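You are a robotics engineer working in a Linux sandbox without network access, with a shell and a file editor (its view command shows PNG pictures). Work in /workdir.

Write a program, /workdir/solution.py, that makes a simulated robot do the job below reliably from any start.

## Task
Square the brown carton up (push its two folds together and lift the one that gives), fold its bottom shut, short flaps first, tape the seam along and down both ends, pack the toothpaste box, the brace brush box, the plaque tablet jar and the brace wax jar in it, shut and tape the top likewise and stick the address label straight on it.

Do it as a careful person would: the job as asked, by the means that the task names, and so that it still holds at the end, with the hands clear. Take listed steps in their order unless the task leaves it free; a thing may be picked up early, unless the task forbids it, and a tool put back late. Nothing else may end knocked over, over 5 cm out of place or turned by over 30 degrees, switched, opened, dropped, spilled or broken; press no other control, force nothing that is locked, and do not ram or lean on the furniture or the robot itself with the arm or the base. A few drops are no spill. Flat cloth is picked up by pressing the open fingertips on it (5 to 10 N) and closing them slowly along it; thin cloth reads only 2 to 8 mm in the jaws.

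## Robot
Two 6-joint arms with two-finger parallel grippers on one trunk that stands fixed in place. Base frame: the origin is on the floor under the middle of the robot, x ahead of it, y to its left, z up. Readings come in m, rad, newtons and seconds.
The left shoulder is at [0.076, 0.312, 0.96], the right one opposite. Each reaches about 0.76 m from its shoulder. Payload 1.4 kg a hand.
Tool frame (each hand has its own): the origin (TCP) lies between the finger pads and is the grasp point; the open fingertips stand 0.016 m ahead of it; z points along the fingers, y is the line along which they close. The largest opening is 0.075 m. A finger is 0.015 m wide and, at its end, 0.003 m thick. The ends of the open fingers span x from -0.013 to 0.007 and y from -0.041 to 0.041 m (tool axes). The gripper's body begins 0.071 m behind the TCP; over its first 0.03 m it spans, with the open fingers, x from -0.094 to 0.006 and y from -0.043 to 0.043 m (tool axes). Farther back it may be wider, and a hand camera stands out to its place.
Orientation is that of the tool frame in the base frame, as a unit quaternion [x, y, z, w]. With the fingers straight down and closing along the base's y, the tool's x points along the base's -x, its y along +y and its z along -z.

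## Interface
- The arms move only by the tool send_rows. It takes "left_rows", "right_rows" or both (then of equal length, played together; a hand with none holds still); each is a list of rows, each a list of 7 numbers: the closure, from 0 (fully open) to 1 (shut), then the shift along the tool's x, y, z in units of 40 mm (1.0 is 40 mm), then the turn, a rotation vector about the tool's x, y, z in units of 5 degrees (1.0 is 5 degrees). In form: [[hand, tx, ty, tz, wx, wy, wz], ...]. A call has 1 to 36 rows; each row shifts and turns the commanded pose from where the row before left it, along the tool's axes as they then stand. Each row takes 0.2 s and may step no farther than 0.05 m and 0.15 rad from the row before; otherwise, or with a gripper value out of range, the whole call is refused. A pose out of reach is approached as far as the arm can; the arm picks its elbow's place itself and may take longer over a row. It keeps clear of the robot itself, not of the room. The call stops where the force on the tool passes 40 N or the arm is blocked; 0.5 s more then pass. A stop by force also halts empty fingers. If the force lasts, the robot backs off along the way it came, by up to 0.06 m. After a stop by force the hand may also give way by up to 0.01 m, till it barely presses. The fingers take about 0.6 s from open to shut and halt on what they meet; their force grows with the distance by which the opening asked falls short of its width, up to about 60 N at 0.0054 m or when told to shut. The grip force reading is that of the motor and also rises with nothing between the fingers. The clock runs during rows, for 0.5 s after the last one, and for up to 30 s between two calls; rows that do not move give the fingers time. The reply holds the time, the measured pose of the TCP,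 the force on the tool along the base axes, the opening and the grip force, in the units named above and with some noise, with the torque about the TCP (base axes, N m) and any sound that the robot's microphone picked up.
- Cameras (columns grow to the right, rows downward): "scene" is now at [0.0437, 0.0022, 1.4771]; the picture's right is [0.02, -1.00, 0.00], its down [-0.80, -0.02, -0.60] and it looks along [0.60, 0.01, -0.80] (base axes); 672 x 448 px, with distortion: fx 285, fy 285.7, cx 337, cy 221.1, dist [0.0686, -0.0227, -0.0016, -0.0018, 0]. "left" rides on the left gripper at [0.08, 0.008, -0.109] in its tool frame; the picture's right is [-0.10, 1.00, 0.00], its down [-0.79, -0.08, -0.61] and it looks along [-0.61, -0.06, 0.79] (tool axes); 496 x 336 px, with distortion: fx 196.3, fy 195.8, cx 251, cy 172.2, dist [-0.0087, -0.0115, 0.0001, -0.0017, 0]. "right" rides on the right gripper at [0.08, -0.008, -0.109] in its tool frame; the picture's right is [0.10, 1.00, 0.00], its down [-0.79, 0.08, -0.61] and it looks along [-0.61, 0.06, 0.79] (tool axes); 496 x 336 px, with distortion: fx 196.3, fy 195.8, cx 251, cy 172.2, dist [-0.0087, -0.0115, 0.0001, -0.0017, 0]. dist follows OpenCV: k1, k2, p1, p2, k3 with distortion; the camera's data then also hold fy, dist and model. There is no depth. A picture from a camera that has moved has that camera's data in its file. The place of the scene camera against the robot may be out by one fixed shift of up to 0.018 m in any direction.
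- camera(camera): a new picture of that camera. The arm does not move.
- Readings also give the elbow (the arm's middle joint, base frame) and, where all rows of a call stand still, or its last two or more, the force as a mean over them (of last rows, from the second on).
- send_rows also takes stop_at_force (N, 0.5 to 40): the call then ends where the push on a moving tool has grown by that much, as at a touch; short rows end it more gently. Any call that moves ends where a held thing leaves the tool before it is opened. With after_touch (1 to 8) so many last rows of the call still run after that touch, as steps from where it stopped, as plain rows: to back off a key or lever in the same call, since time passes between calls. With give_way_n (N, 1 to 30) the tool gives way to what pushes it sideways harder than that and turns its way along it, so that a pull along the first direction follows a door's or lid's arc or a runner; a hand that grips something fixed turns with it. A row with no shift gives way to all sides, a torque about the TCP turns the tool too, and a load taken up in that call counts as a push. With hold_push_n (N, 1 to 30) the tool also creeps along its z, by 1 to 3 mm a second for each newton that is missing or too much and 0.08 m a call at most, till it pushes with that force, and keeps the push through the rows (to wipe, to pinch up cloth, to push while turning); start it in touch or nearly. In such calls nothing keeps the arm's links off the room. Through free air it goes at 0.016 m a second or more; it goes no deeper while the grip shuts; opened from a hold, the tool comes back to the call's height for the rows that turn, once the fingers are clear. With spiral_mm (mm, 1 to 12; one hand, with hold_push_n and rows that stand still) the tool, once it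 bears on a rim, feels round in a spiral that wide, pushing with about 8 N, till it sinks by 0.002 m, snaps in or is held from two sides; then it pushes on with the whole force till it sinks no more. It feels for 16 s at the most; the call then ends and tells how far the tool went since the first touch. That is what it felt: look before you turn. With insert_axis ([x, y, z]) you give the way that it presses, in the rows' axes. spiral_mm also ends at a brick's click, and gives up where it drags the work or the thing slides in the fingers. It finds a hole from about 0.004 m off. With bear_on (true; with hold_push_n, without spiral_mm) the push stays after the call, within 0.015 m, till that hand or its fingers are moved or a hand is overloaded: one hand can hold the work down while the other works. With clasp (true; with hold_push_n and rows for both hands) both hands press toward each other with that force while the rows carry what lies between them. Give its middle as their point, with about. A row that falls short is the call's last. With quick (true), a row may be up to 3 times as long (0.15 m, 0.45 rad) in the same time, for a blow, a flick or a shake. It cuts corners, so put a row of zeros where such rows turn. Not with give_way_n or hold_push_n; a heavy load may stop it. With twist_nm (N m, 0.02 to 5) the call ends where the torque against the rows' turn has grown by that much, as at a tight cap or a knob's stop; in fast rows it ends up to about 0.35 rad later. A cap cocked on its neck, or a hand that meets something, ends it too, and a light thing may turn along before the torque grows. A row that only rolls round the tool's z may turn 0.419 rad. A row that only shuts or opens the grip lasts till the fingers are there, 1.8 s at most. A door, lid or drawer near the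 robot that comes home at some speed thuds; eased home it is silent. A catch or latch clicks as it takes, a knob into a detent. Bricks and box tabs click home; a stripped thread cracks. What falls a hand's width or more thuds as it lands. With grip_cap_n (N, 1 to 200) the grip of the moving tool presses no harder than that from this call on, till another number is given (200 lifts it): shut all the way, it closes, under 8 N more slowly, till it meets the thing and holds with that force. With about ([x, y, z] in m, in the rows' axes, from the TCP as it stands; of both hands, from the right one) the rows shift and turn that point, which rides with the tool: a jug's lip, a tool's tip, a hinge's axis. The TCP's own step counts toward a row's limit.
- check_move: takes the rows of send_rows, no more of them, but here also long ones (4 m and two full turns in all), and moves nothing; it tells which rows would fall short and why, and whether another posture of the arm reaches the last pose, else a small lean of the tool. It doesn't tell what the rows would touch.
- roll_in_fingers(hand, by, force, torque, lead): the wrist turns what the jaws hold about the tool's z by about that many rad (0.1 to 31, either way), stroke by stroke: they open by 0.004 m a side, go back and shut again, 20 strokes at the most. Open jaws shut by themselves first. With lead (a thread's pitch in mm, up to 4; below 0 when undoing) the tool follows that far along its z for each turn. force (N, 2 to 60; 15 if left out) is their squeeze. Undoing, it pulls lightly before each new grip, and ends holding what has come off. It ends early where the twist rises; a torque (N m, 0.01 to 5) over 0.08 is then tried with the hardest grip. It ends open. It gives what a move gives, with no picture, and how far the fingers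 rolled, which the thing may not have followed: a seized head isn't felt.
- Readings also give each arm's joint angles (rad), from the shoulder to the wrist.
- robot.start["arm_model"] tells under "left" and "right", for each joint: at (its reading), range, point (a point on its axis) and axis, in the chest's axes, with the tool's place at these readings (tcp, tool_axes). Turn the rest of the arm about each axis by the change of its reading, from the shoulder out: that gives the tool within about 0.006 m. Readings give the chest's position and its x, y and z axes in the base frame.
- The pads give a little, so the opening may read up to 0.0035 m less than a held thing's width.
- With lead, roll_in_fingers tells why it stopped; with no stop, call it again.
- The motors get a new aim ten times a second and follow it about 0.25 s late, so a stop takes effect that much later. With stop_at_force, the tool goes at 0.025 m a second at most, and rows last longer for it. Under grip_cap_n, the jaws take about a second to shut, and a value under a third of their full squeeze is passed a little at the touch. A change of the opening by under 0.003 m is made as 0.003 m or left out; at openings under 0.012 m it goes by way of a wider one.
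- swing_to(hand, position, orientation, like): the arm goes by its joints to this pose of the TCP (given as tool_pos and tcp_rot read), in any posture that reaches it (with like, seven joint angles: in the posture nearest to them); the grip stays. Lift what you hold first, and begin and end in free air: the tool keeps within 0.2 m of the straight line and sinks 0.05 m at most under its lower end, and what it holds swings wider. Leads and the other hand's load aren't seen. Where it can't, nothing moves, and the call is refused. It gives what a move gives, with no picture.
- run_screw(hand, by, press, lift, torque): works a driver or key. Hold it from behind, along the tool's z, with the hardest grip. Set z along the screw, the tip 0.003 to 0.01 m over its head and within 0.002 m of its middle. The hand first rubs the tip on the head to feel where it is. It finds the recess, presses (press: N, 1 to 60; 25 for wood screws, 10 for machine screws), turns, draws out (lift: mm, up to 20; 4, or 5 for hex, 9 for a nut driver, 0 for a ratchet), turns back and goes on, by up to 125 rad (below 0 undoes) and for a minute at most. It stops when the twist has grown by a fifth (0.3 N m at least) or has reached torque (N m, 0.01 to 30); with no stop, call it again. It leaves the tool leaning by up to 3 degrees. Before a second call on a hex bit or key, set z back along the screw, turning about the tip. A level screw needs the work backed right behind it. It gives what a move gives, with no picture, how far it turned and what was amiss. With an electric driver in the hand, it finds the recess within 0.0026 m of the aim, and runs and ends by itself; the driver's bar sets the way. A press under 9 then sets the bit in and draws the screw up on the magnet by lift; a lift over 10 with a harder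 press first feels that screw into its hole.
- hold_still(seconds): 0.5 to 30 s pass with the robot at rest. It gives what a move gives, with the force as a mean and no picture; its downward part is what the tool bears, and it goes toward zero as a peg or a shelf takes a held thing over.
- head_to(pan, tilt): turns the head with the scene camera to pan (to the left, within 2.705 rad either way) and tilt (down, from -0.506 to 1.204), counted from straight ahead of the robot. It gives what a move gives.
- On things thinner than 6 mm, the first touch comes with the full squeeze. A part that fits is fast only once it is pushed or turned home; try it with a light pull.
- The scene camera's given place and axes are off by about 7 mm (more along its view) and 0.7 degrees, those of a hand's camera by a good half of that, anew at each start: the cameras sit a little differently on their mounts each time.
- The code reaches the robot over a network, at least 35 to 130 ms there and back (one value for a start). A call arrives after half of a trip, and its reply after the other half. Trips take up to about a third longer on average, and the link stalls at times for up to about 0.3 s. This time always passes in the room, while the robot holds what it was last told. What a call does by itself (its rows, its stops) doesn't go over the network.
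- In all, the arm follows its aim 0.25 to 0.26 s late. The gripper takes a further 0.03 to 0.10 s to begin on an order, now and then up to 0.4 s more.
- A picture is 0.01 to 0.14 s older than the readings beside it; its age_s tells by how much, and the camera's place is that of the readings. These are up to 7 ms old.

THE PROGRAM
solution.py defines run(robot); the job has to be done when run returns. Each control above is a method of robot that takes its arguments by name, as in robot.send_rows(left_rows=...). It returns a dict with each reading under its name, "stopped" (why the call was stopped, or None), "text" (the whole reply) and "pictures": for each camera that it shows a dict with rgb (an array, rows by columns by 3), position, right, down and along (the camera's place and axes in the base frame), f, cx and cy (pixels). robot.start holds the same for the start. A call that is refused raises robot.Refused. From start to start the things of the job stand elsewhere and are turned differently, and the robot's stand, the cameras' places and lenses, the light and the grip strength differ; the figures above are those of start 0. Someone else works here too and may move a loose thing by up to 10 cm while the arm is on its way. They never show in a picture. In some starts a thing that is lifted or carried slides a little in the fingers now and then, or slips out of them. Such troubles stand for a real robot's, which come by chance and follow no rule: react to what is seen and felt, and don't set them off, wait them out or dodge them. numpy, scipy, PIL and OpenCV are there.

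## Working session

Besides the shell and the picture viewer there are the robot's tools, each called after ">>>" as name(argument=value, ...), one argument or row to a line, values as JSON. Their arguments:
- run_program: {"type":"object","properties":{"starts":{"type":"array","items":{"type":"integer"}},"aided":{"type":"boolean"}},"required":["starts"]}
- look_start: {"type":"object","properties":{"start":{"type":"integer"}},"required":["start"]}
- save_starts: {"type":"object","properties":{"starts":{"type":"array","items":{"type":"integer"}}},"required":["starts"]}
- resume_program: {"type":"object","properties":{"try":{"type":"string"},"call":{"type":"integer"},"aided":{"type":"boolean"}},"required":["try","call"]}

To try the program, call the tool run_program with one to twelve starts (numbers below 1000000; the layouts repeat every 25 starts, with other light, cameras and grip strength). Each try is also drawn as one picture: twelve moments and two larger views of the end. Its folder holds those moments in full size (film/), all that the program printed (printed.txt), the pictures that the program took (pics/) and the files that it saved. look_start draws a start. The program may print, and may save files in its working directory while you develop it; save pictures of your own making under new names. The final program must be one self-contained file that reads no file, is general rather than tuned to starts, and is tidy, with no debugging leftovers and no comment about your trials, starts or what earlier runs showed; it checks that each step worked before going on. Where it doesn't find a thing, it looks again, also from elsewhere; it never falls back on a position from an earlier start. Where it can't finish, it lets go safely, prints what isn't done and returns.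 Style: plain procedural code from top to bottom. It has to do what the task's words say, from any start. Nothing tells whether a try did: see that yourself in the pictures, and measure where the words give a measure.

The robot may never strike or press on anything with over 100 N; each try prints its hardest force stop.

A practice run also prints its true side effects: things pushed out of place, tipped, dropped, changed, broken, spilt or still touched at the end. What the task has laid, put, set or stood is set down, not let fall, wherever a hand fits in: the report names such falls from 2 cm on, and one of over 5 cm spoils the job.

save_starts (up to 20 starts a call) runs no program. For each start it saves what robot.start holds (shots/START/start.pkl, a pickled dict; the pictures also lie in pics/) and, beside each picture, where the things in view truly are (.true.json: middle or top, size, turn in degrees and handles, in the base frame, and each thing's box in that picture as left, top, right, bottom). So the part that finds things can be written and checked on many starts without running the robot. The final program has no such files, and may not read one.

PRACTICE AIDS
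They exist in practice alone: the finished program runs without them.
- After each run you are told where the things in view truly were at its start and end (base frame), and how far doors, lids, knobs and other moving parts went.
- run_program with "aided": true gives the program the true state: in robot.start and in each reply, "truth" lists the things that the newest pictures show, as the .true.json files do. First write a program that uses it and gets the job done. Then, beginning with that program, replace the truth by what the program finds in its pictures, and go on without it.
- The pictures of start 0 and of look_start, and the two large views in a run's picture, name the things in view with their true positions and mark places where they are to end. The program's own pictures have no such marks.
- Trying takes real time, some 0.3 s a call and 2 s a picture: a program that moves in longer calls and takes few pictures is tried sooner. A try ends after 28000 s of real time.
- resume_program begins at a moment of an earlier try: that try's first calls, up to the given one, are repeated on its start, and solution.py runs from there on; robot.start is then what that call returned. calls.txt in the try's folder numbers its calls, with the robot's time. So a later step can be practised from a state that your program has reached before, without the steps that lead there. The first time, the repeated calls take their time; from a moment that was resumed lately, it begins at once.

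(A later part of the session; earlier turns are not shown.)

View /workdir/tmp/m.png

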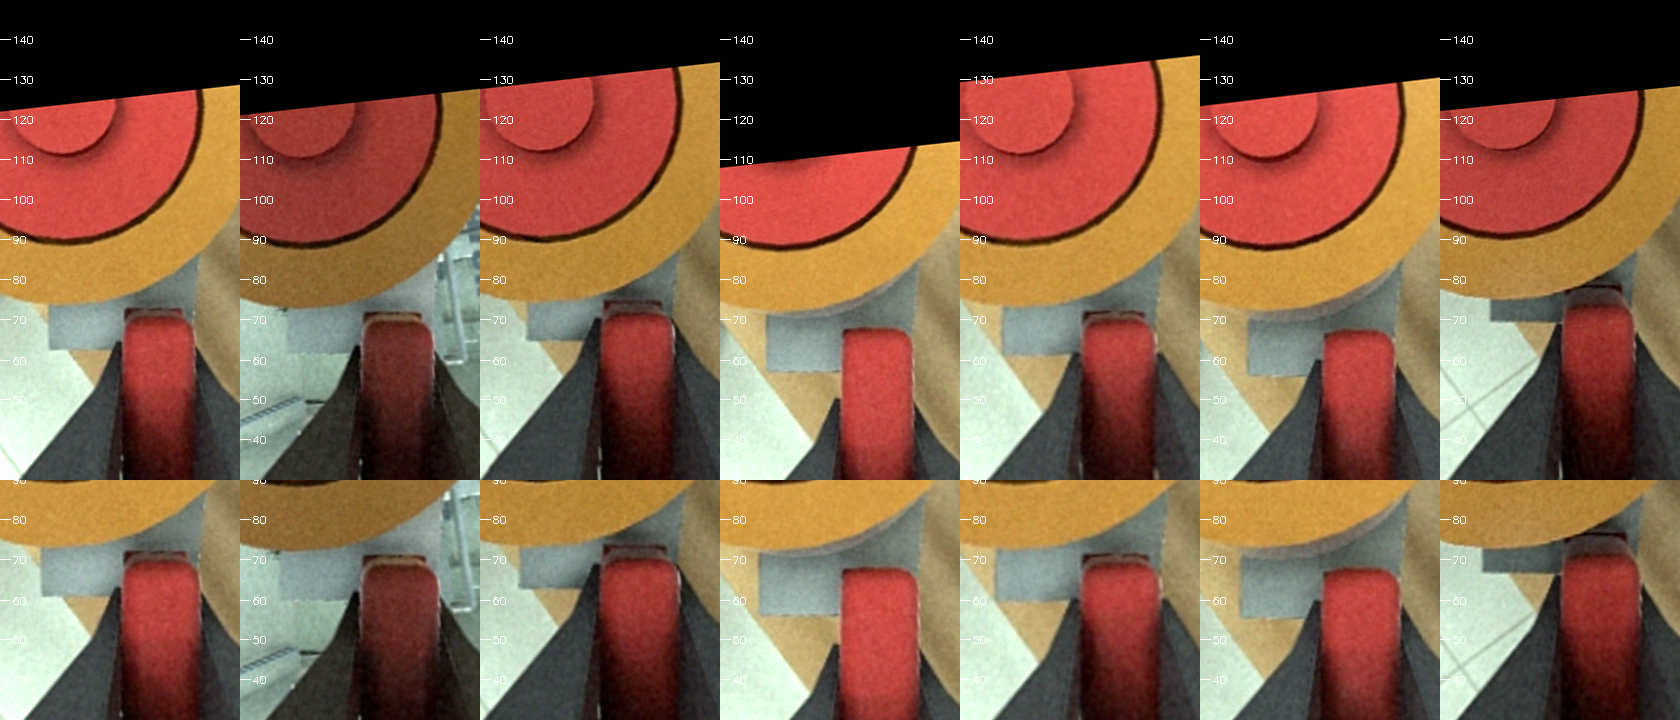

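```bash
cd /workdir && wc -l dev/core.py dev/job.py
```

```text
  553 dev/core.py
 1302 dev/job.py
 1855 total
```

```bash
cd /workdir && sed -n 1,420p dev/core.py
```

```text
"""Square up a flat carton, tape its bottom, pack it, tape its top and label it.

Poses are (position, rotation matrix) in a calibrated frame in which the table top is level.
The carton's own axes are v (across the seam), u (along the seam) and w (toward the flaps being worked).
"""
import re
from contextlib import suppress
from types import SimpleNamespace

import cv2
import numpy as np
from scipy.linalg import block_diag
from scipy.ndimage import gaussian_filter1d, maximum_filter1d, uniform_filter1d
from scipy.optimize import least_squares
from scipy.spatial.transform import Rotation

S = SimpleNamespace()
SIDES = ("left", "right")
TABLE = 0.74
JAWS = 0.075
TIP = 0.016


class Trouble(Exception):
    """A step did not work out."""


def require(condition, what):
    if not condition:
        raise Trouble(what)


# ---------------------------------------------------------------- geometry

def V(*values):
    return np.array(values, float)


X, Y, Z = np.eye(3)
DOWN = np.diag([-1.0, 1.0, -1.0])


def size(v):
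    return float(np.linalg.norm(v))


def unit(v):
    return np.asarray(v, float) / size(v)


def sin(degrees):
    return np.sin(np.radians(degrees))


def cos(degrees):
    return np.cos(np.radians(degrees))


def heading(v):
    return float(np.degrees(np.arctan2(v[1], v[0])))


def wrap(degrees, period=360):
    return (degrees + period / 2) % period - period / 2


def rot(axis, degrees):
    K = np.array([[0, -axis[2], axis[1]], [axis[2], 0, -axis[0]], [-axis[1], axis[0], 0]])
    return np.eye(3) + sin(degrees) * K + (1 - cos(degrees)) * K @ K


def rz(degrees):
    return rot(Z, degrees)


def turned(vector):
    return Rotation.from_rotvec(vector, degrees=True).as_matrix()


def turn_of(R):
    return Rotation.from_matrix(R).as_rotvec(degrees=True)


def lean(azimuth, tilt, roll=0):
    """Fingers down, then tilted to point toward the azimuth, then rolled about themselves."""
    return rz(azimuth) @ rot(Y, -tilt) @ DOWN @ rz(roll)


def on_table(p, height=0.0):
    return V(p[0], p[1], TABLE + height)


def between(a, b, share, pivot):
    """A pose part way from a to b, such that the tool's point pivot goes straight."""
    R = a[1] @ turned(share * turn_of(a[1].T @ b[1]))
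    return (1 - share) * (a[0] + a[1] @ pivot) + share * (b[0] + b[1] @ pivot) - R @ pivot, R


# ---------------------------------------------------------------- the arms' kinematics

LIMITS = np.array([[-148, 173], [-88, 118], [24, 175], [-88, 88], [2, 178], [-118, 118]])
STIFFNESS = np.radians([80, 80, 80, 10, 10, 10])
MIRROR = {"left": -1, "right": 1}
UPPER_ARM, FOREARM, ELBOW_KINK = 0.264, 0.2523, 13.76


def joints(side, p, R):
    """Joint angles in degrees that put the TCP at this pose."""
    s = MIRROR[side]
    wrist = p - 0.1663 * R[:, 2] - 0.044 * R[:, 0] - V(0.06, -0.3 * s, 0.96)
    azimuth = heading(wrist)
    ahead, normal = rz(azimuth).T[:2]
    pitch = wrap(heading([R[:, 2] @ ahead, -R[2, 2]]) - 65) + 65
    below = np.cross(normal, ahead * cos(pitch) - Z * sin(pitch))
    a, b = wrist @ ahead - 0.02 - 0.074 * cos(pitch), wrist[2] + 0.074 * sin(pitch)
    bend = np.degrees(np.arccos(np.clip((a * a + b * b - UPPER_ARM ** 2 - FOREARM ** 2) / (2 * UPPER_ARM * FOREARM), -1, 1)))
    shoulder = heading([b, a]) - heading([UPPER_ARM + FOREARM * cos(bend), FOREARM * sin(bend)])
    elbow = bend + ELBOW_KINK
    return V(s * azimuth, shoulder, elbow, pitch + 90 - shoulder - elbow,
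             90 - s * np.degrees(np.arcsin(np.clip(R[:, 2] @ normal, -1, 1))),
             s * heading([R[:, 0] @ below, R[:, 0] @ np.cross(R[:, 2], below)]))


def links(side, q):
    """TCP position, TCP rotation, and a point on and the direction of each joint's axis."""
    s = MIRROR[side]
    A1 = rz(s * q[0])
    A2 = A1 @ rot(Y, q[1])
    A3 = A2 @ rot(Y, q[2] - 90)
    A4 = A3 @ rot(Y, q[3])
    A5 = A4 @ rz(s * (90 - q[4]))
    R = A5 @ rot(X, s * q[5]) @ rot(Y, 90)
    points = np.cumsum([V(0.06, -0.3 * s, 0.96), A1 @ V(0.02, 0, 0), A2 @ V(0, 0, UPPER_ARM),
                        A3 @ V(0.245, 0, 0.06), A4 @ V(0.074, 0, 0), np.zeros(3)], axis=0)
    axes = np.array([s * Z, A1[:, 1], A1[:, 1], A1[:, 1], -s * A4[:, 2], s * A5[:, 0]])
    return points[-1] + R @ V(0.044, 0, 0.1663), R, points, axes


def bent(side, p, R, change):
    """The pose after the joints have turned by a further small change."""
    q = joints(side, p, R)
    (a, A), (b, B) = links(side, q)[:2], links(side, q + change)[:2]
    return p + b - a, B @ A.T @ R


# The calibration vector: shift and turn of the scene camera, then for each arm its joint offsets,
# the shift of its foot, and shift and turn of its camera. What is known of the thing in view follows.
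FIRST = {"left": 6, "right": 21}
DOUBT = np.r_[[0.009] * 3, [0.5] * 3, np.tile(np.r_[[0.25] * 3, [2.2] * 3, [0.006] * 3, [0.0035] * 3, [0.22] * 3], 2)]
N = len(DOUBT)


def true_pose(side, p, R, x=None):
    x = (S.x if x is None else x)[FIRST[side]:]
    p, R = bent(side, p, R, x[:6])
    return p + x[6:9], R


def motor_pose(side, p, R):
    x = S.x[FIRST[side]:]
    return bent(side, p - x[6:9], R, -x[:6])


def room(side, p, R):
    """Degrees left to the nearest joint limit, with nearness to the robot's trunk counted likewise."""
    p, R = motor_pose(side, p, R)
    q = joints(side, p, R)
    camera, back, forearm = p + R @ V(0.088, 0, -0.118), p + R @ V(-0.094, 0, -0.085), links(side, q)[2][3]
    parts = (camera, 0.18, 0.88), (back, 0.205, 0.9), (forearm, 0.21, 0.92), (forearm, 0.17, 0.96)
    trunk = min(max(point[0] - ahead, point[2] - above) for point, ahead, above in parts)
    return min((q - LIMITS[:, 0]).min(), (LIMITS[:, 1] - q).min(), 500 * trunk)


def reachable(side, p, R):
    """This pose, or else the one that keeps the working point's place and leans as little as the joints' limits need."""
    def misfit(q):
        a, A = links(side, q)[:2]
        return np.r_[2000 * (a - p + (A - R) @ S.pivot[side]), turn_of(R.T @ A)]

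    q, (low, high) = joints(side, p, R), (LIMITS + [2, -2]).T
    if (low <= q).all() and (q <= high).all():
        return p, R
    return links(side, least_squares(misfit, np.clip(q, low + 1, high - 1), bounds=(low, high), max_nfev=30).x)[:2]


def loaded(side, p, R, *loads):
    """The aim at which the soft arm stands at (p, R) while it exerts the (force, point) loads."""
    points, axes = links(side, joints(side, p, R))[2:]
    torque = sum(np.cross(axes, point - points) @ force for force, point in loads)
    return bent(side, p, R, torque / STIFFNESS)


def at(side, point, R, force=None, gap=None):
    """A way point with the fingertips at a point, pushing with a force, and the jaws this far apart."""
    p = point - R[:, 2] * TIP
    if force is not None:
        p, R = loaded(side, p, R, (V(*force), point))
    return p, R, gap


# ---------------------------------------------------------------- moving

REST = {side: (V(0.24, -0.46 * s, 1.0), rz(-35 * s) @ DOWN) for side, s in MIRROR.items()}


def read_pose(side):
    return V(*S.reply[side + "_tool_pos"]), Rotation.from_quat(S.reply[side + "_tcp_rot"]).as_matrix()


def pose(side):
    return true_pose(side, *read_pose(side))


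def aim(side):
    return true_pose(side, *S.aim[side])


def tips(side):
    p, R = pose(side)
    return p + R[:, 2] * TIP


def opening(side):
    return S.reply[side + "_gripper_width"]


def short_steps(paths):
    """The paths with further poses put in wherever a step is longer than a row may be."""
    now, steps = dict(S.aim), {side: [] for side in paths}
    for stage in zip(*paths.values()):
        count = 1 + int(max(max(size(p - now[side][0]) / 0.048, size(turn_of(now[side][1].T @ R)) / 8.4)
                            for side, (p, R, _) in zip(paths, stage)))
        for side, (p, R, gap) in zip(paths, stage):
            steps[side] += [(*between(now[side], (p, R), k / count, np.zeros(3)), gap) for k in range(1, count + 1)]
            now[side] = p, R
    return steps


def play(paths, excuses=3, **options):
    """Send equally long paths of (position, rotation, gap), as the motors reckon them, for one or both hands.

    The path goes on after a row that fell a little short, and after empty fingers have brushed something.
    """
    paths = short_steps(paths)
    for first in range(0, max(map(len, paths.values())), 36):
        rows, ends = {}, {}
        for side, path in paths.items():
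            p, R = S.aim[side]
            rows[side + "_rows"] = []
            for q, Q, gap in path[first:first + 36]:
                row = [1 - gap / JAWS, *(R.T @ (q - p) / 0.04), *(turn_of(R.T @ Q) / 5)]
                rows[side + "_rows"].append([float(value) for value in row])
                p, R = q, Q
            ends[side] = (p, R), gap
        try:
            S.reply = S.robot.send_rows(**rows, **options)
        except S.robot.Refused as reason:
            raise Trouble(f"a move was refused ({reason})")
        text, stopped = S.reply["text"], S.reply["stopped"]
        S.heard += re.findall(r"\b(rip|snap)\b", text)
        cut = stopped or ("out of reach" in text and "out of reach")
        for side, (end, gap) in ends.items():
            S.aim[side], S.gap[side] = read_pose(side) if cut else end, gap
        if cut:
            short = re.search(r"row (\d+) \(.*short by ([\d.]+) m", text)
            emptied = re.search(r"row (\d+) \((\w+) hand\): the held thing left", cut)
            if excuses and short and not stopped and float(short[2]) < 0.015:
                done = int(short[1])
            elif excuses and emptied and not S.held[emptied[2]]:
                done = int(emptied[1]) - 1
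            else:
                if emptied and opening(emptied[2]) < 0.015:
                    S.held[emptied[2]] = None
                raise Trouble(f"a move was cut short ({cut})")
            return play({side: path[first + done:] or path[-1:] for side, path in paths.items()}, excuses - 1, **options)


def travel(ways, leg, wait, options):
    """Lead the hands through their way points together; leg says how one leads to the next. Jaws that hold a thing stay shut."""
    ways = {side: way if isinstance(way, list) else [way] for side, way in ways.items() if way is not None}
    now = {side: (*aim(side), S.gap[side]) for side in ways}
    paths = {side: [] for side in ways}
    for i in range(max(map(len, ways.values()))):
        legs = {}
        for side, way in ways.items():
            goal = (*way[min(i, len(way) - 1)][:2 if S.held[side] else 3], None)
            goal = tuple(old if new is None else new for old, new in zip(now[side], goal))
            legs[side], now[side] = leg(side, now[side], goal), goal
        count = max(int(steps) + 1 for steps, _ in legs.values())
        for side, (_, place) in legs.items():
            poses = [reachable(side, *motor_pose(side, *place(k / count))) for k in range(1, count + 1)]
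            paths[side] += [(p, R, now[side][2]) for p, R in poses]
    play({side: path + path[-1:] * wait for side, path in paths.items()}, **options)


def go(left=None, right=None, step=0.04, turn=7.0, wait=0, **options):
    """Straight lines of each hand's working point, by at most step metres and turn degrees a row."""
    def leg(side, a, b):
        pivot = S.pivot[side]
        shift = max(size(b[0] + b[1] @ pivot - a[0] - a[1] @ pivot), size(b[0] - a[0]))
        return max(shift / step, size(turn_of(a[1].T @ b[1])) / turn), lambda f: between(a, b, f, pivot)
    travel({"left": left, "right": right}, leg, wait, options)


def swing(left=None, right=None, wait=0, **options):
    """Straight lines in joint space, for long ways through free air."""
    def leg(side, a, b):
        q, r = joints(side, *a[:2]), joints(side, *b[:2])
        way = [links(side, q + f * (r - q))[:2] for f in np.linspace(0, 1, 9)]
        steps = max(max(size(n[0] - m[0]) / 0.043, size(turn_of(m[1].T @ n[1])) / 7.5) for m, n in zip(way, way[1:]))
        return 8 * steps, lambda f: b[:2] if f == 1 else links(side, q + f * (r - q))[:2]
    travel({"left": left, "right": right}, leg, wait, options)


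def grip(side, gap, cap=200, wait=3, thing=None):
    """Move the jaws alone, and note what they hold from now on."""
    S.held[side] = None
    try:
        go(**{side: (*aim(side), gap)}, wait=wait, grip_cap_n=cap)
    finally:
        S.held[side] = thing


def rest(*sides):
    """Straight up out of the work, then out of the scene camera's view."""
    ways = {}
    for side in sides or SIDES:
        p, R = aim(side)
        if size(p - REST[side][0]) > 0.02:
            high = [V(p[0], p[1], z) for z in np.arange(p[2], 0.985, 0.02) if room(side, V(p[0], p[1], z), R) > 0]
            ways[side] = [(high[-1] if high else p, R), REST[side]]
    if ways:
        swing(**ways)


# ---------------------------------------------------------------- seeing

def camera_pose(name, picture, x):
    p, R = V(*picture["position"]), np.array([picture["right"], picture["down"], picture["along"]], float).T
    if name == "scene":
        return p + x[:3], turned(x[3:6]) @ R
    offset, mount = S.mount[name]
    R = R @ mount.T
    p, R = true_pose(name, p - R @ offset, R, x)
    x = x[FIRST[name]:]
    return p + R @ (offset + x[9:12]), R @ turned(x[12:15]) @ mount


def develop(name, picture):
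    """The undistorted picture with its camera's calibrated pose. Its log colours make shading additive."""
    K = np.array([[picture["f"], 0, picture["cx"]], [0, picture["fy"], picture["cy"]], [0, 0, 1]])
    rgb = cv2.undistort(np.ascontiguousarray(picture["rgb"]), K, np.array(picture["dist"], float))
    p, R = camera_pose(name, picture, S.x)
    return SimpleNamespace(name=name, picture=picture, rgb=rgb, log=np.log(rgb.astype(np.float32) + 8), K=K, p=p, R=R)


def look(name):
    return develop(name, S.robot.camera(camera=name)["pictures"][name])


def pixels(view, points, camera=None):
    p, R = camera or (view.p, view.R)
    q = (points - p) @ R @ view.K.T
    return q[..., :2] / np.maximum(q[..., 2:], 1e-3)


def hidden(eye, points, quads):
    origin, a, b = quads[:, 0], quads[:, 1] - quads[:, 0], quads[:, 3] - quads[:, 0]
    normal, rays = np.cross(a, b), points - eye
    t = ((origin - eye) * normal).sum(1) / (rays @ normal.T + 1e-12)
    hit = eye + t[..., None] * rays[:, None] - origin
    s, r = (hit * a).sum(2) / (a * a).sum(1), (hit * b).sum(2) / (b * b).sum(1)
    before = (t > 0) & ((1 - t) * np.linalg.norm(rays, axis=1)[:, None] > 0.004)
    return (before & (abs(s - 0.5) < 0.52) & (abs(r - 0.5) < 0.52)).any(1)


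def outline(view, shape, z, spacing):
    """Samples on the visible edges: a function giving their pixels for any z, and their normals."""
    def camera(z):
        return view.p + z[:3], turned(z[3:6]) @ view.R

    def edges(z):
        quads = shape(z[6:])
        return quads.reshape(-1, 3), np.roll(quads, -1, 1).reshape(-1, 3)

    def place(z, ahead=0.0):
        a, b = edges(z)
        return pixels(view, a[i] + (f + ahead) * (b - a)[i], camera(z))

    (a, b), (eye, R) = edges(z), camera(z)
    counts = np.linalg.norm(a - b, axis=1) * view.K[0, 0] / np.linalg.norm((a + b) / 2 - eye, axis=1) / spacing
    counts = np.clip(counts, 1, 40).astype(int)
    i, f = np.repeat(np.arange(len(a)), counts), np.concatenate([(np.arange(k) + 0.5) / k for k in counts])[:, None]
    points, uv = a[i] + f * (b - a)[i], place(z)
    keep = ~hidden(eye, points, shape(z[6:])) & ((points - eye) @ R[:, 2] > 0.03)
    keep &= (uv > 2).all(1) & (uv < V(*view.log.shape[1::-1]) - 3).all(1)
    i, f, uv = i[keep], f[keep], uv[keep]
    keep = ~np.triu(np.linalg.norm(uv[:, None] - uv, axis=2) < 0.6 * spacing, 1).any(0)
    i, f = i[keep], f[keep]
    along = place(z, 0.01) - place(z)
    return place, along[:, ::-1] * [1, -1] / np.linalg.norm(along, axis=1)[:, None]


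def edge_strength(view, uv, normal, reach, brown):
    """Edge strength at each half pixel along each sample's normal, and where a gripper hides it."""
    across, along = np.arange(-reach - 6, reach + 6.1, 0.5), np.arange(-4, 5)
    grid = uv[:, None, None] + across[:, None, None] * normal[:, None, None] + along[:, None] * (normal[:, ::-1] * [1, -1])[:, None, None]
    colour = cv2.remap(view.log, grid.reshape(len(uv), -1, 2).astype(np.float32), None, cv2.INTER_LINEAR, borderValue=(2, 2, 2))
    colour = colour.reshape(len(uv), len(across), len(along), 3).mean(2)
    light, warmth = colour.mean(2), colour[..., 0] - colour[..., 2]
    both = np.stack([light, 2 * warmth], 2)
    steps = 2 * (gaussian_filter1d(both, 2, 1, order=1) - gaussian_filter1d(both, 5, 1, order=1))
    lines = 3.5 * gaussian_filter1d(both, 2.2, 1, order=2)
    e = np.sqrt((steps ** 2 + lines ** 2).sum(2))
    e = e / (e + 1.5 * uniform_filter1d(np.minimum(e, 0.03), 41, 1) + 0.004)
    e = e ** 3 * (e >= maximum_filter1d(e, 7, 1))
    dark = maximum_filter1d((warmth < 0.2) & (light < 4.4), 11, 1) & brown
    if brown:
        e = np.where(dark, 0.012, e * maximum_filter1d((warmth > 0.25) & (warmth < 1.0), 15, 1))
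    return e[:, 12:-12], dark[:, 12:-12]
```

```bash
cd /workdir && sed -n 420,553p dev/core.py
```

```text
    return e[:, 12:-12], dark[:, 12:-12]


def fit(view, shape, mean, covariance, brown=True):
    """Match a shape's edges to a picture.

    The unknowns z are a shift and a turn of the camera followed by the shape's parameters. Many guesses
    drawn from their prior climb to the nearest edges together and the best one is refined.
    """
    root, n = np.linalg.cholesky(covariance), len(mean)
    y, random = np.zeros(n), np.random.default_rng(0)
    for spread, blurs in ((1, (10, 7, 5, 3.5, 2.5, 2, 2)), (0.25, (5, 3.5, 2.5, 2, 1.5)), (0.05, (2, 1.5, 1.5))):
        z = mean + root @ y
        place, normal = outline(view, shape, z, 3.5 if view.name == "scene" else 6)
        if len(normal) < 15:
            return SimpleNamespace(z=mean, covariance=covariance, score=0, share=0, count=0)
        uv = place(z)
        J = np.stack([((place(z + 0.05 * column) - uv) * normal).sum(1) / 0.05 for column in root.T], 1)
        JJ = (J[:, :, None] * J[:, None]).reshape(len(J), -1)
        reach = int(min(2.5 * spread * np.median(np.linalg.norm(J, axis=1)) + 6, 60))
        strength, dark = edge_strength(view, uv, normal, reach, brown)
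        offsets, rows = np.arange(strength.shape[1]) / 2 - reach, np.arange(len(uv))
        count = int(300 * spread)
        guesses = spread * random.normal(size=(count, n)) * random.uniform(0.2, 1.2, (count, 1))
        for blur in blurs:
            mass, moment = (2.5 * blur * gaussian_filter1d(t, blur, 1, mode="constant") for t in (strength, strength * offsets))
            for _ in range(3):
                k = np.clip(np.rint(2 * (guesses @ J.T + reach)).astype(int), 0, len(offsets) - 1)
                near = mass[rows, k]
                weight = 1.2 * near / (near + 0.1) / blur ** 2
                information = (weight @ JJ).reshape(-1, n, n) + np.eye(n)
                pull = (weight * moment[rows, k] / (near + 1e-9)) @ J - y
                guesses = np.linalg.solve(information, pull[..., None])[..., 0]
        scores = 0.3 * np.log(1 + near / 0.1).sum(1) - ((guesses + y) ** 2).sum(1) / 2
        best = np.argmax(scores)
        y = y + guesses[best]
    seen = ~dark[rows, k[best]]
    hits = int((near[best] > 0.12)[seen].sum())
    return SimpleNamespace(z=mean + root @ y, covariance=root @ np.linalg.solve(information[best], root.T),
                           score=scores[best], share=hits / max(seen.sum(), 1), count=hits)


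def follow(doubt):
    """Begin to estimate a new thing whose parameters are zero within these doubts."""
    S.x = np.r_[S.x[:N], np.zeros(len(doubt))]
    S.P = block_diag(S.P[:N, :N], np.diag(np.square(doubt)))


def sight(view, shape, brown=True):
    """Fit the followed thing in a view. The result's x and P are what the estimate would become (a Kalman step)."""
    view.p, view.R = camera_pose(view.name, view.picture, S.x)
    H = block_diag(np.zeros((6, N)), np.eye(len(S.x) - N))
    for k in range(N):
        p, R = camera_pose(view.name, view.picture, S.x + 0.1 * DOUBT[k] * (np.arange(len(S.x)) == k))
        H[:6, k] = np.r_[p - view.p, turn_of(R @ view.R.T)] / (0.1 * DOUBT[k])
    noise = np.r_[[0.001] * 3, [0.05] * 3] if view.name == "scene" else np.r_[[0.0015] * 3, [0.25] * 3]
    prior = H @ S.P @ H.T + np.diag(np.r_[noise, np.full(len(S.x) - N, 1e-5)] ** 2)
    mean = np.r_[np.zeros(6), S.x[N:]]
    result = fit(view, shape, mean, prior, brown)
    gain = np.linalg.solve(prior, H @ S.P).T
    result.x, result.P = S.x + gain @ (result.z - mean), S.P - gain @ (prior - result.covariance) @ gain.T
    return result


def believe(result):
    S.x, S.P = result.x, (result.P + result.P.T) / 2


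def begin(robot):
    S.robot, S.reply, S.heard, S.taped = robot, robot.start, [], False
    S.x, S.P = np.zeros(N), np.diag(DOUBT ** 2)
    S.aim = {side: read_pose(side) for side in SIDES}
    S.gap, S.held = dict.fromkeys(SIDES, JAWS), dict.fromkeys(SIDES)
    S.pivot = {side: TIP * Z for side in SIDES}
    S.mount, S.tint, S.home = {}, {}, None
    S.box = carton(V(0.45, 0.03), 0, 178, lying=True)
    for side in SIDES:
        (p, R), picture = S.aim[side], robot.start["pictures"][side]
        axes = Rotation.from_matrix(np.array([picture["right"], picture["down"], picture["along"]], float).T).as_matrix()
        S.mount[side] = R.T @ (V(*picture["position"]) - p), R.T @ axes


# ---------------------------------------------------------------- the carton's shape

WIDTH, LENGTH, BOARD = 0.14, 0.2, 0.0035
HINGE = (0.0505, 0.0467)
FLAP = (0.0705, 0.072)


def panels(skew, upper, lower):
    """Middle planes of walls and flaps in the carton's axes. upper: angles of the far, left, near and right flap."""
    a, b = WIDTH / 2 * V(sin(skew), cos(skew), 0), LENGTH / 2 * Y
    corners, quads = [a - b, a + b, b - a, -a - b], []
    for i in range(4):
        edge = unit(corners[(i + 1) % 4] - corners[i])
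        inward, half = V(-edge[1], edge[0], 0), HINGE[i % 2] * Z
        p, q = corners[i] - inward * BOARD / 2, corners[(i + 1) % 4] - inward * BOARD / 2
        quads.append([p - half, q - half, q + half, p + half])
        p, q = p + 0.002 * edge, q - 0.002 * edge
        for sign, angle in ((1, upper[i]), (-1, lower)):
            flap = FLAP[i % 2] * (sign * Z * cos(angle) + inward * sin(angle))
            quads.append([p + sign * half, q + sign * half, q + sign * half + flap, p + sign * half + flap])
    return np.array(quads)


def changed(box, t):
    """The carton with its place, yaw, skew and flap angles changed by t."""
    return SimpleNamespace(c=box.c + V(t[0], t[1], 0), yaw=box.yaw + t[2], skew=box.skew + t[3],
                           upper=box.upper + t[4:8], lower=box.lower, lying=box.lying)


def carton_quads(box):
    """box.c is the middle of the face that it rests on."""
    quads = panels(box.skew, box.upper, box.lower)
    if box.lying:
        quads = (quads - quads[6].mean(0)) @ rot(Y, -90).T + Z * BOARD / 2
    else:
        quads = quads + Z * (HINGE[0] + (BOARD / 2 if box.lower else FLAP[0]))
    return quads @ rz(box.yaw).T + box.c


def carton(c, yaw, skew, upper=(0, 0, 0, 0), lower=0, lying=False):
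    return SimpleNamespace(c=on_table(c), yaw=yaw, skew=skew, upper=V(*upper), lower=lower, lying=lying)


def shape_of(box):
    """The panels whose edges show, as a function of the changes t. Of a shut top only the rim shows."""
    def quads(t):
        panel = carton_quads(changed(box, t))
        if box.upper.min() < 80:
            return panel
        walls = panel[::3] + V(0, 0, 1, 1)[:, None] * Z * (HINGE[0] + BOARD - V(*HINGE, *HINGE))[:, None, None]
        return np.r_[walls, panel[2::3][:0 if box.lower else 4], walls[None, :, 3]]
    return quads
```

```bash
cd /workdir && grep -n "^def \|^# ---" dev/job.py
```

```text
3:def within(box, v, u, height):
8:def relative(box, point):
12:def outside(points, box, half=(0.0735, 0.1035)):
17:# ---------------------------------------------------------------- finding the carton, and calibrating on it
19:def sample(view, points):
26:def faces(box):
33:def unevenness(view, points):
42:def likely_places(view, box, reach, turn):
53:def expect(box, place=0.012, yaw=4.0, skew=2.0, flaps=3.0):
59:def accept(result):
64:def find_carton(*guesses, reach=0.12, turn=20, **doubts):
81:def glance(side, view=None):
90:def facing(target, R, distance):
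95:def correct(measure, measured, doubt):
102:def calibrate_mount(side, views):
122:def calibrate():
140:# ---------------------------------------------------------------- finding the other things by their colours
157:def coloured(view, colour, points):
162:def colour_map(view, colour, height, middle, half):
169:def morphed(mask, operation, width):
173:def patch(view, colour, height, sides, near, reach, join=0.005, yaw=0):
190:def gun_marks(side):
203:def by_handle(view, gun):
209:def see_gun(view, near, reach):
225:def survey():
236:def plan():
244:# ---------------------------------------------------------------- the tape gun
252:def lying(gun, lift=0.0):
257:def holding(roller, G, force=(0, 0, 0), carried=1.0, grasp=None):
264:def held_gun():
269:def find_gun():
280:def grip_gun(way, cap=200):
299:def take_gun(way):
306:def aloft(place):
312:def lay_gun(place):
321:def parking_place():
343:def clearance(p, R):
350:def lane():
355:def draw_gun():
384:def turn_gun_over():
408:def park_gun():
430:def put_gun_back():
438:# ---------------------------------------------------------------- squaring the carton up
440:def slide(points, goals, turns, force):
457:def drag(box, c, yaw, spots, turns, force):
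466:def make_room():
490:def square_up():
538:def pinching(slant, pitch):
543:def stand_up():
571:def variant(**changes):
575:def best_angle(views, box, flap):
585:def recheck(guess, *doubtful, reach=0.05, **doubts):
601:# ---------------------------------------------------------------- folding the flaps
607:def crease(box, flap):
614:def leading(R, out, angle, gap):
620:def on_flap(side, flap, R, angle, reach, push=0.0, clear=0.0, inward=0.0, lift=0.0, gap=0.0, lead=0.0):
633:def felt(side, flap, near):
641:def toward(flap, tilt, roll=0):
646:def break_crease(side, flap, R, gap, push, brace):
663:def break_short_creases():
688:def fold_short_flaps():
706:def turn_carton():
728:def along_seam(tilt):
733:def over_far_flap(outward):
738:def fold_near_flap():
760:def fold_far_flap():
786:# ---------------------------------------------------------------- taping
791:def on_top(v, u, height=0.0):
796:def rolling(u, height, pitch, along=0.0, down=0.0, v=0.0):
803:def aside():
808:def straddle(height, down=0.0, back=0.0):
813:def steady(height, down=0.0, v=0.05):
818:def rips():
823:def align_gun(view):
838:def shut_long_flaps():
850:def tape_first_end(push):
867:def tape_seam():
876:def tape_second_end(push):
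889:def cut_tape():
902:def tape():
922:# ---------------------------------------------------------------- turning the carton over
924:def bring_round(c, yaw):
936:def tumble():
961:# ---------------------------------------------------------------- packing
963:def article(name, colour, sides, off_middle, dip, place, hand):
977:def postures(item):
986:def match_item(view, item, middle, sides, foot, top, yaw):
1004:def see_item(view, item, near, reach):
1018:def eased(side, point, R, axis=None):
1028:def approach(item, lying, before=None):
1040:def locate(item):
1057:def pick(item, lying):
1075:def overhang(view, item, lying):
1083:def put_in(item, lying):
1101:def packed(item):
1110:def pack(item):
1118:# ---------------------------------------------------------------- the label
1123:def see_label(view, height, near, reach, yaw=0):
1137:def pinch_at(point, yaw, pitch, gap=None, offset=np.zeros(3), twist=0):
1143:def take_label():
1171:def seen_from(view, point, A):
1176:def stick_label():
1211:def check_label():
1220:# ---------------------------------------------------------------- the job
1222:def let_go():
1246:def attempt(step, *states, flaps=()):
1261:def shut_and_tape():
1269:def run(robot):
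```

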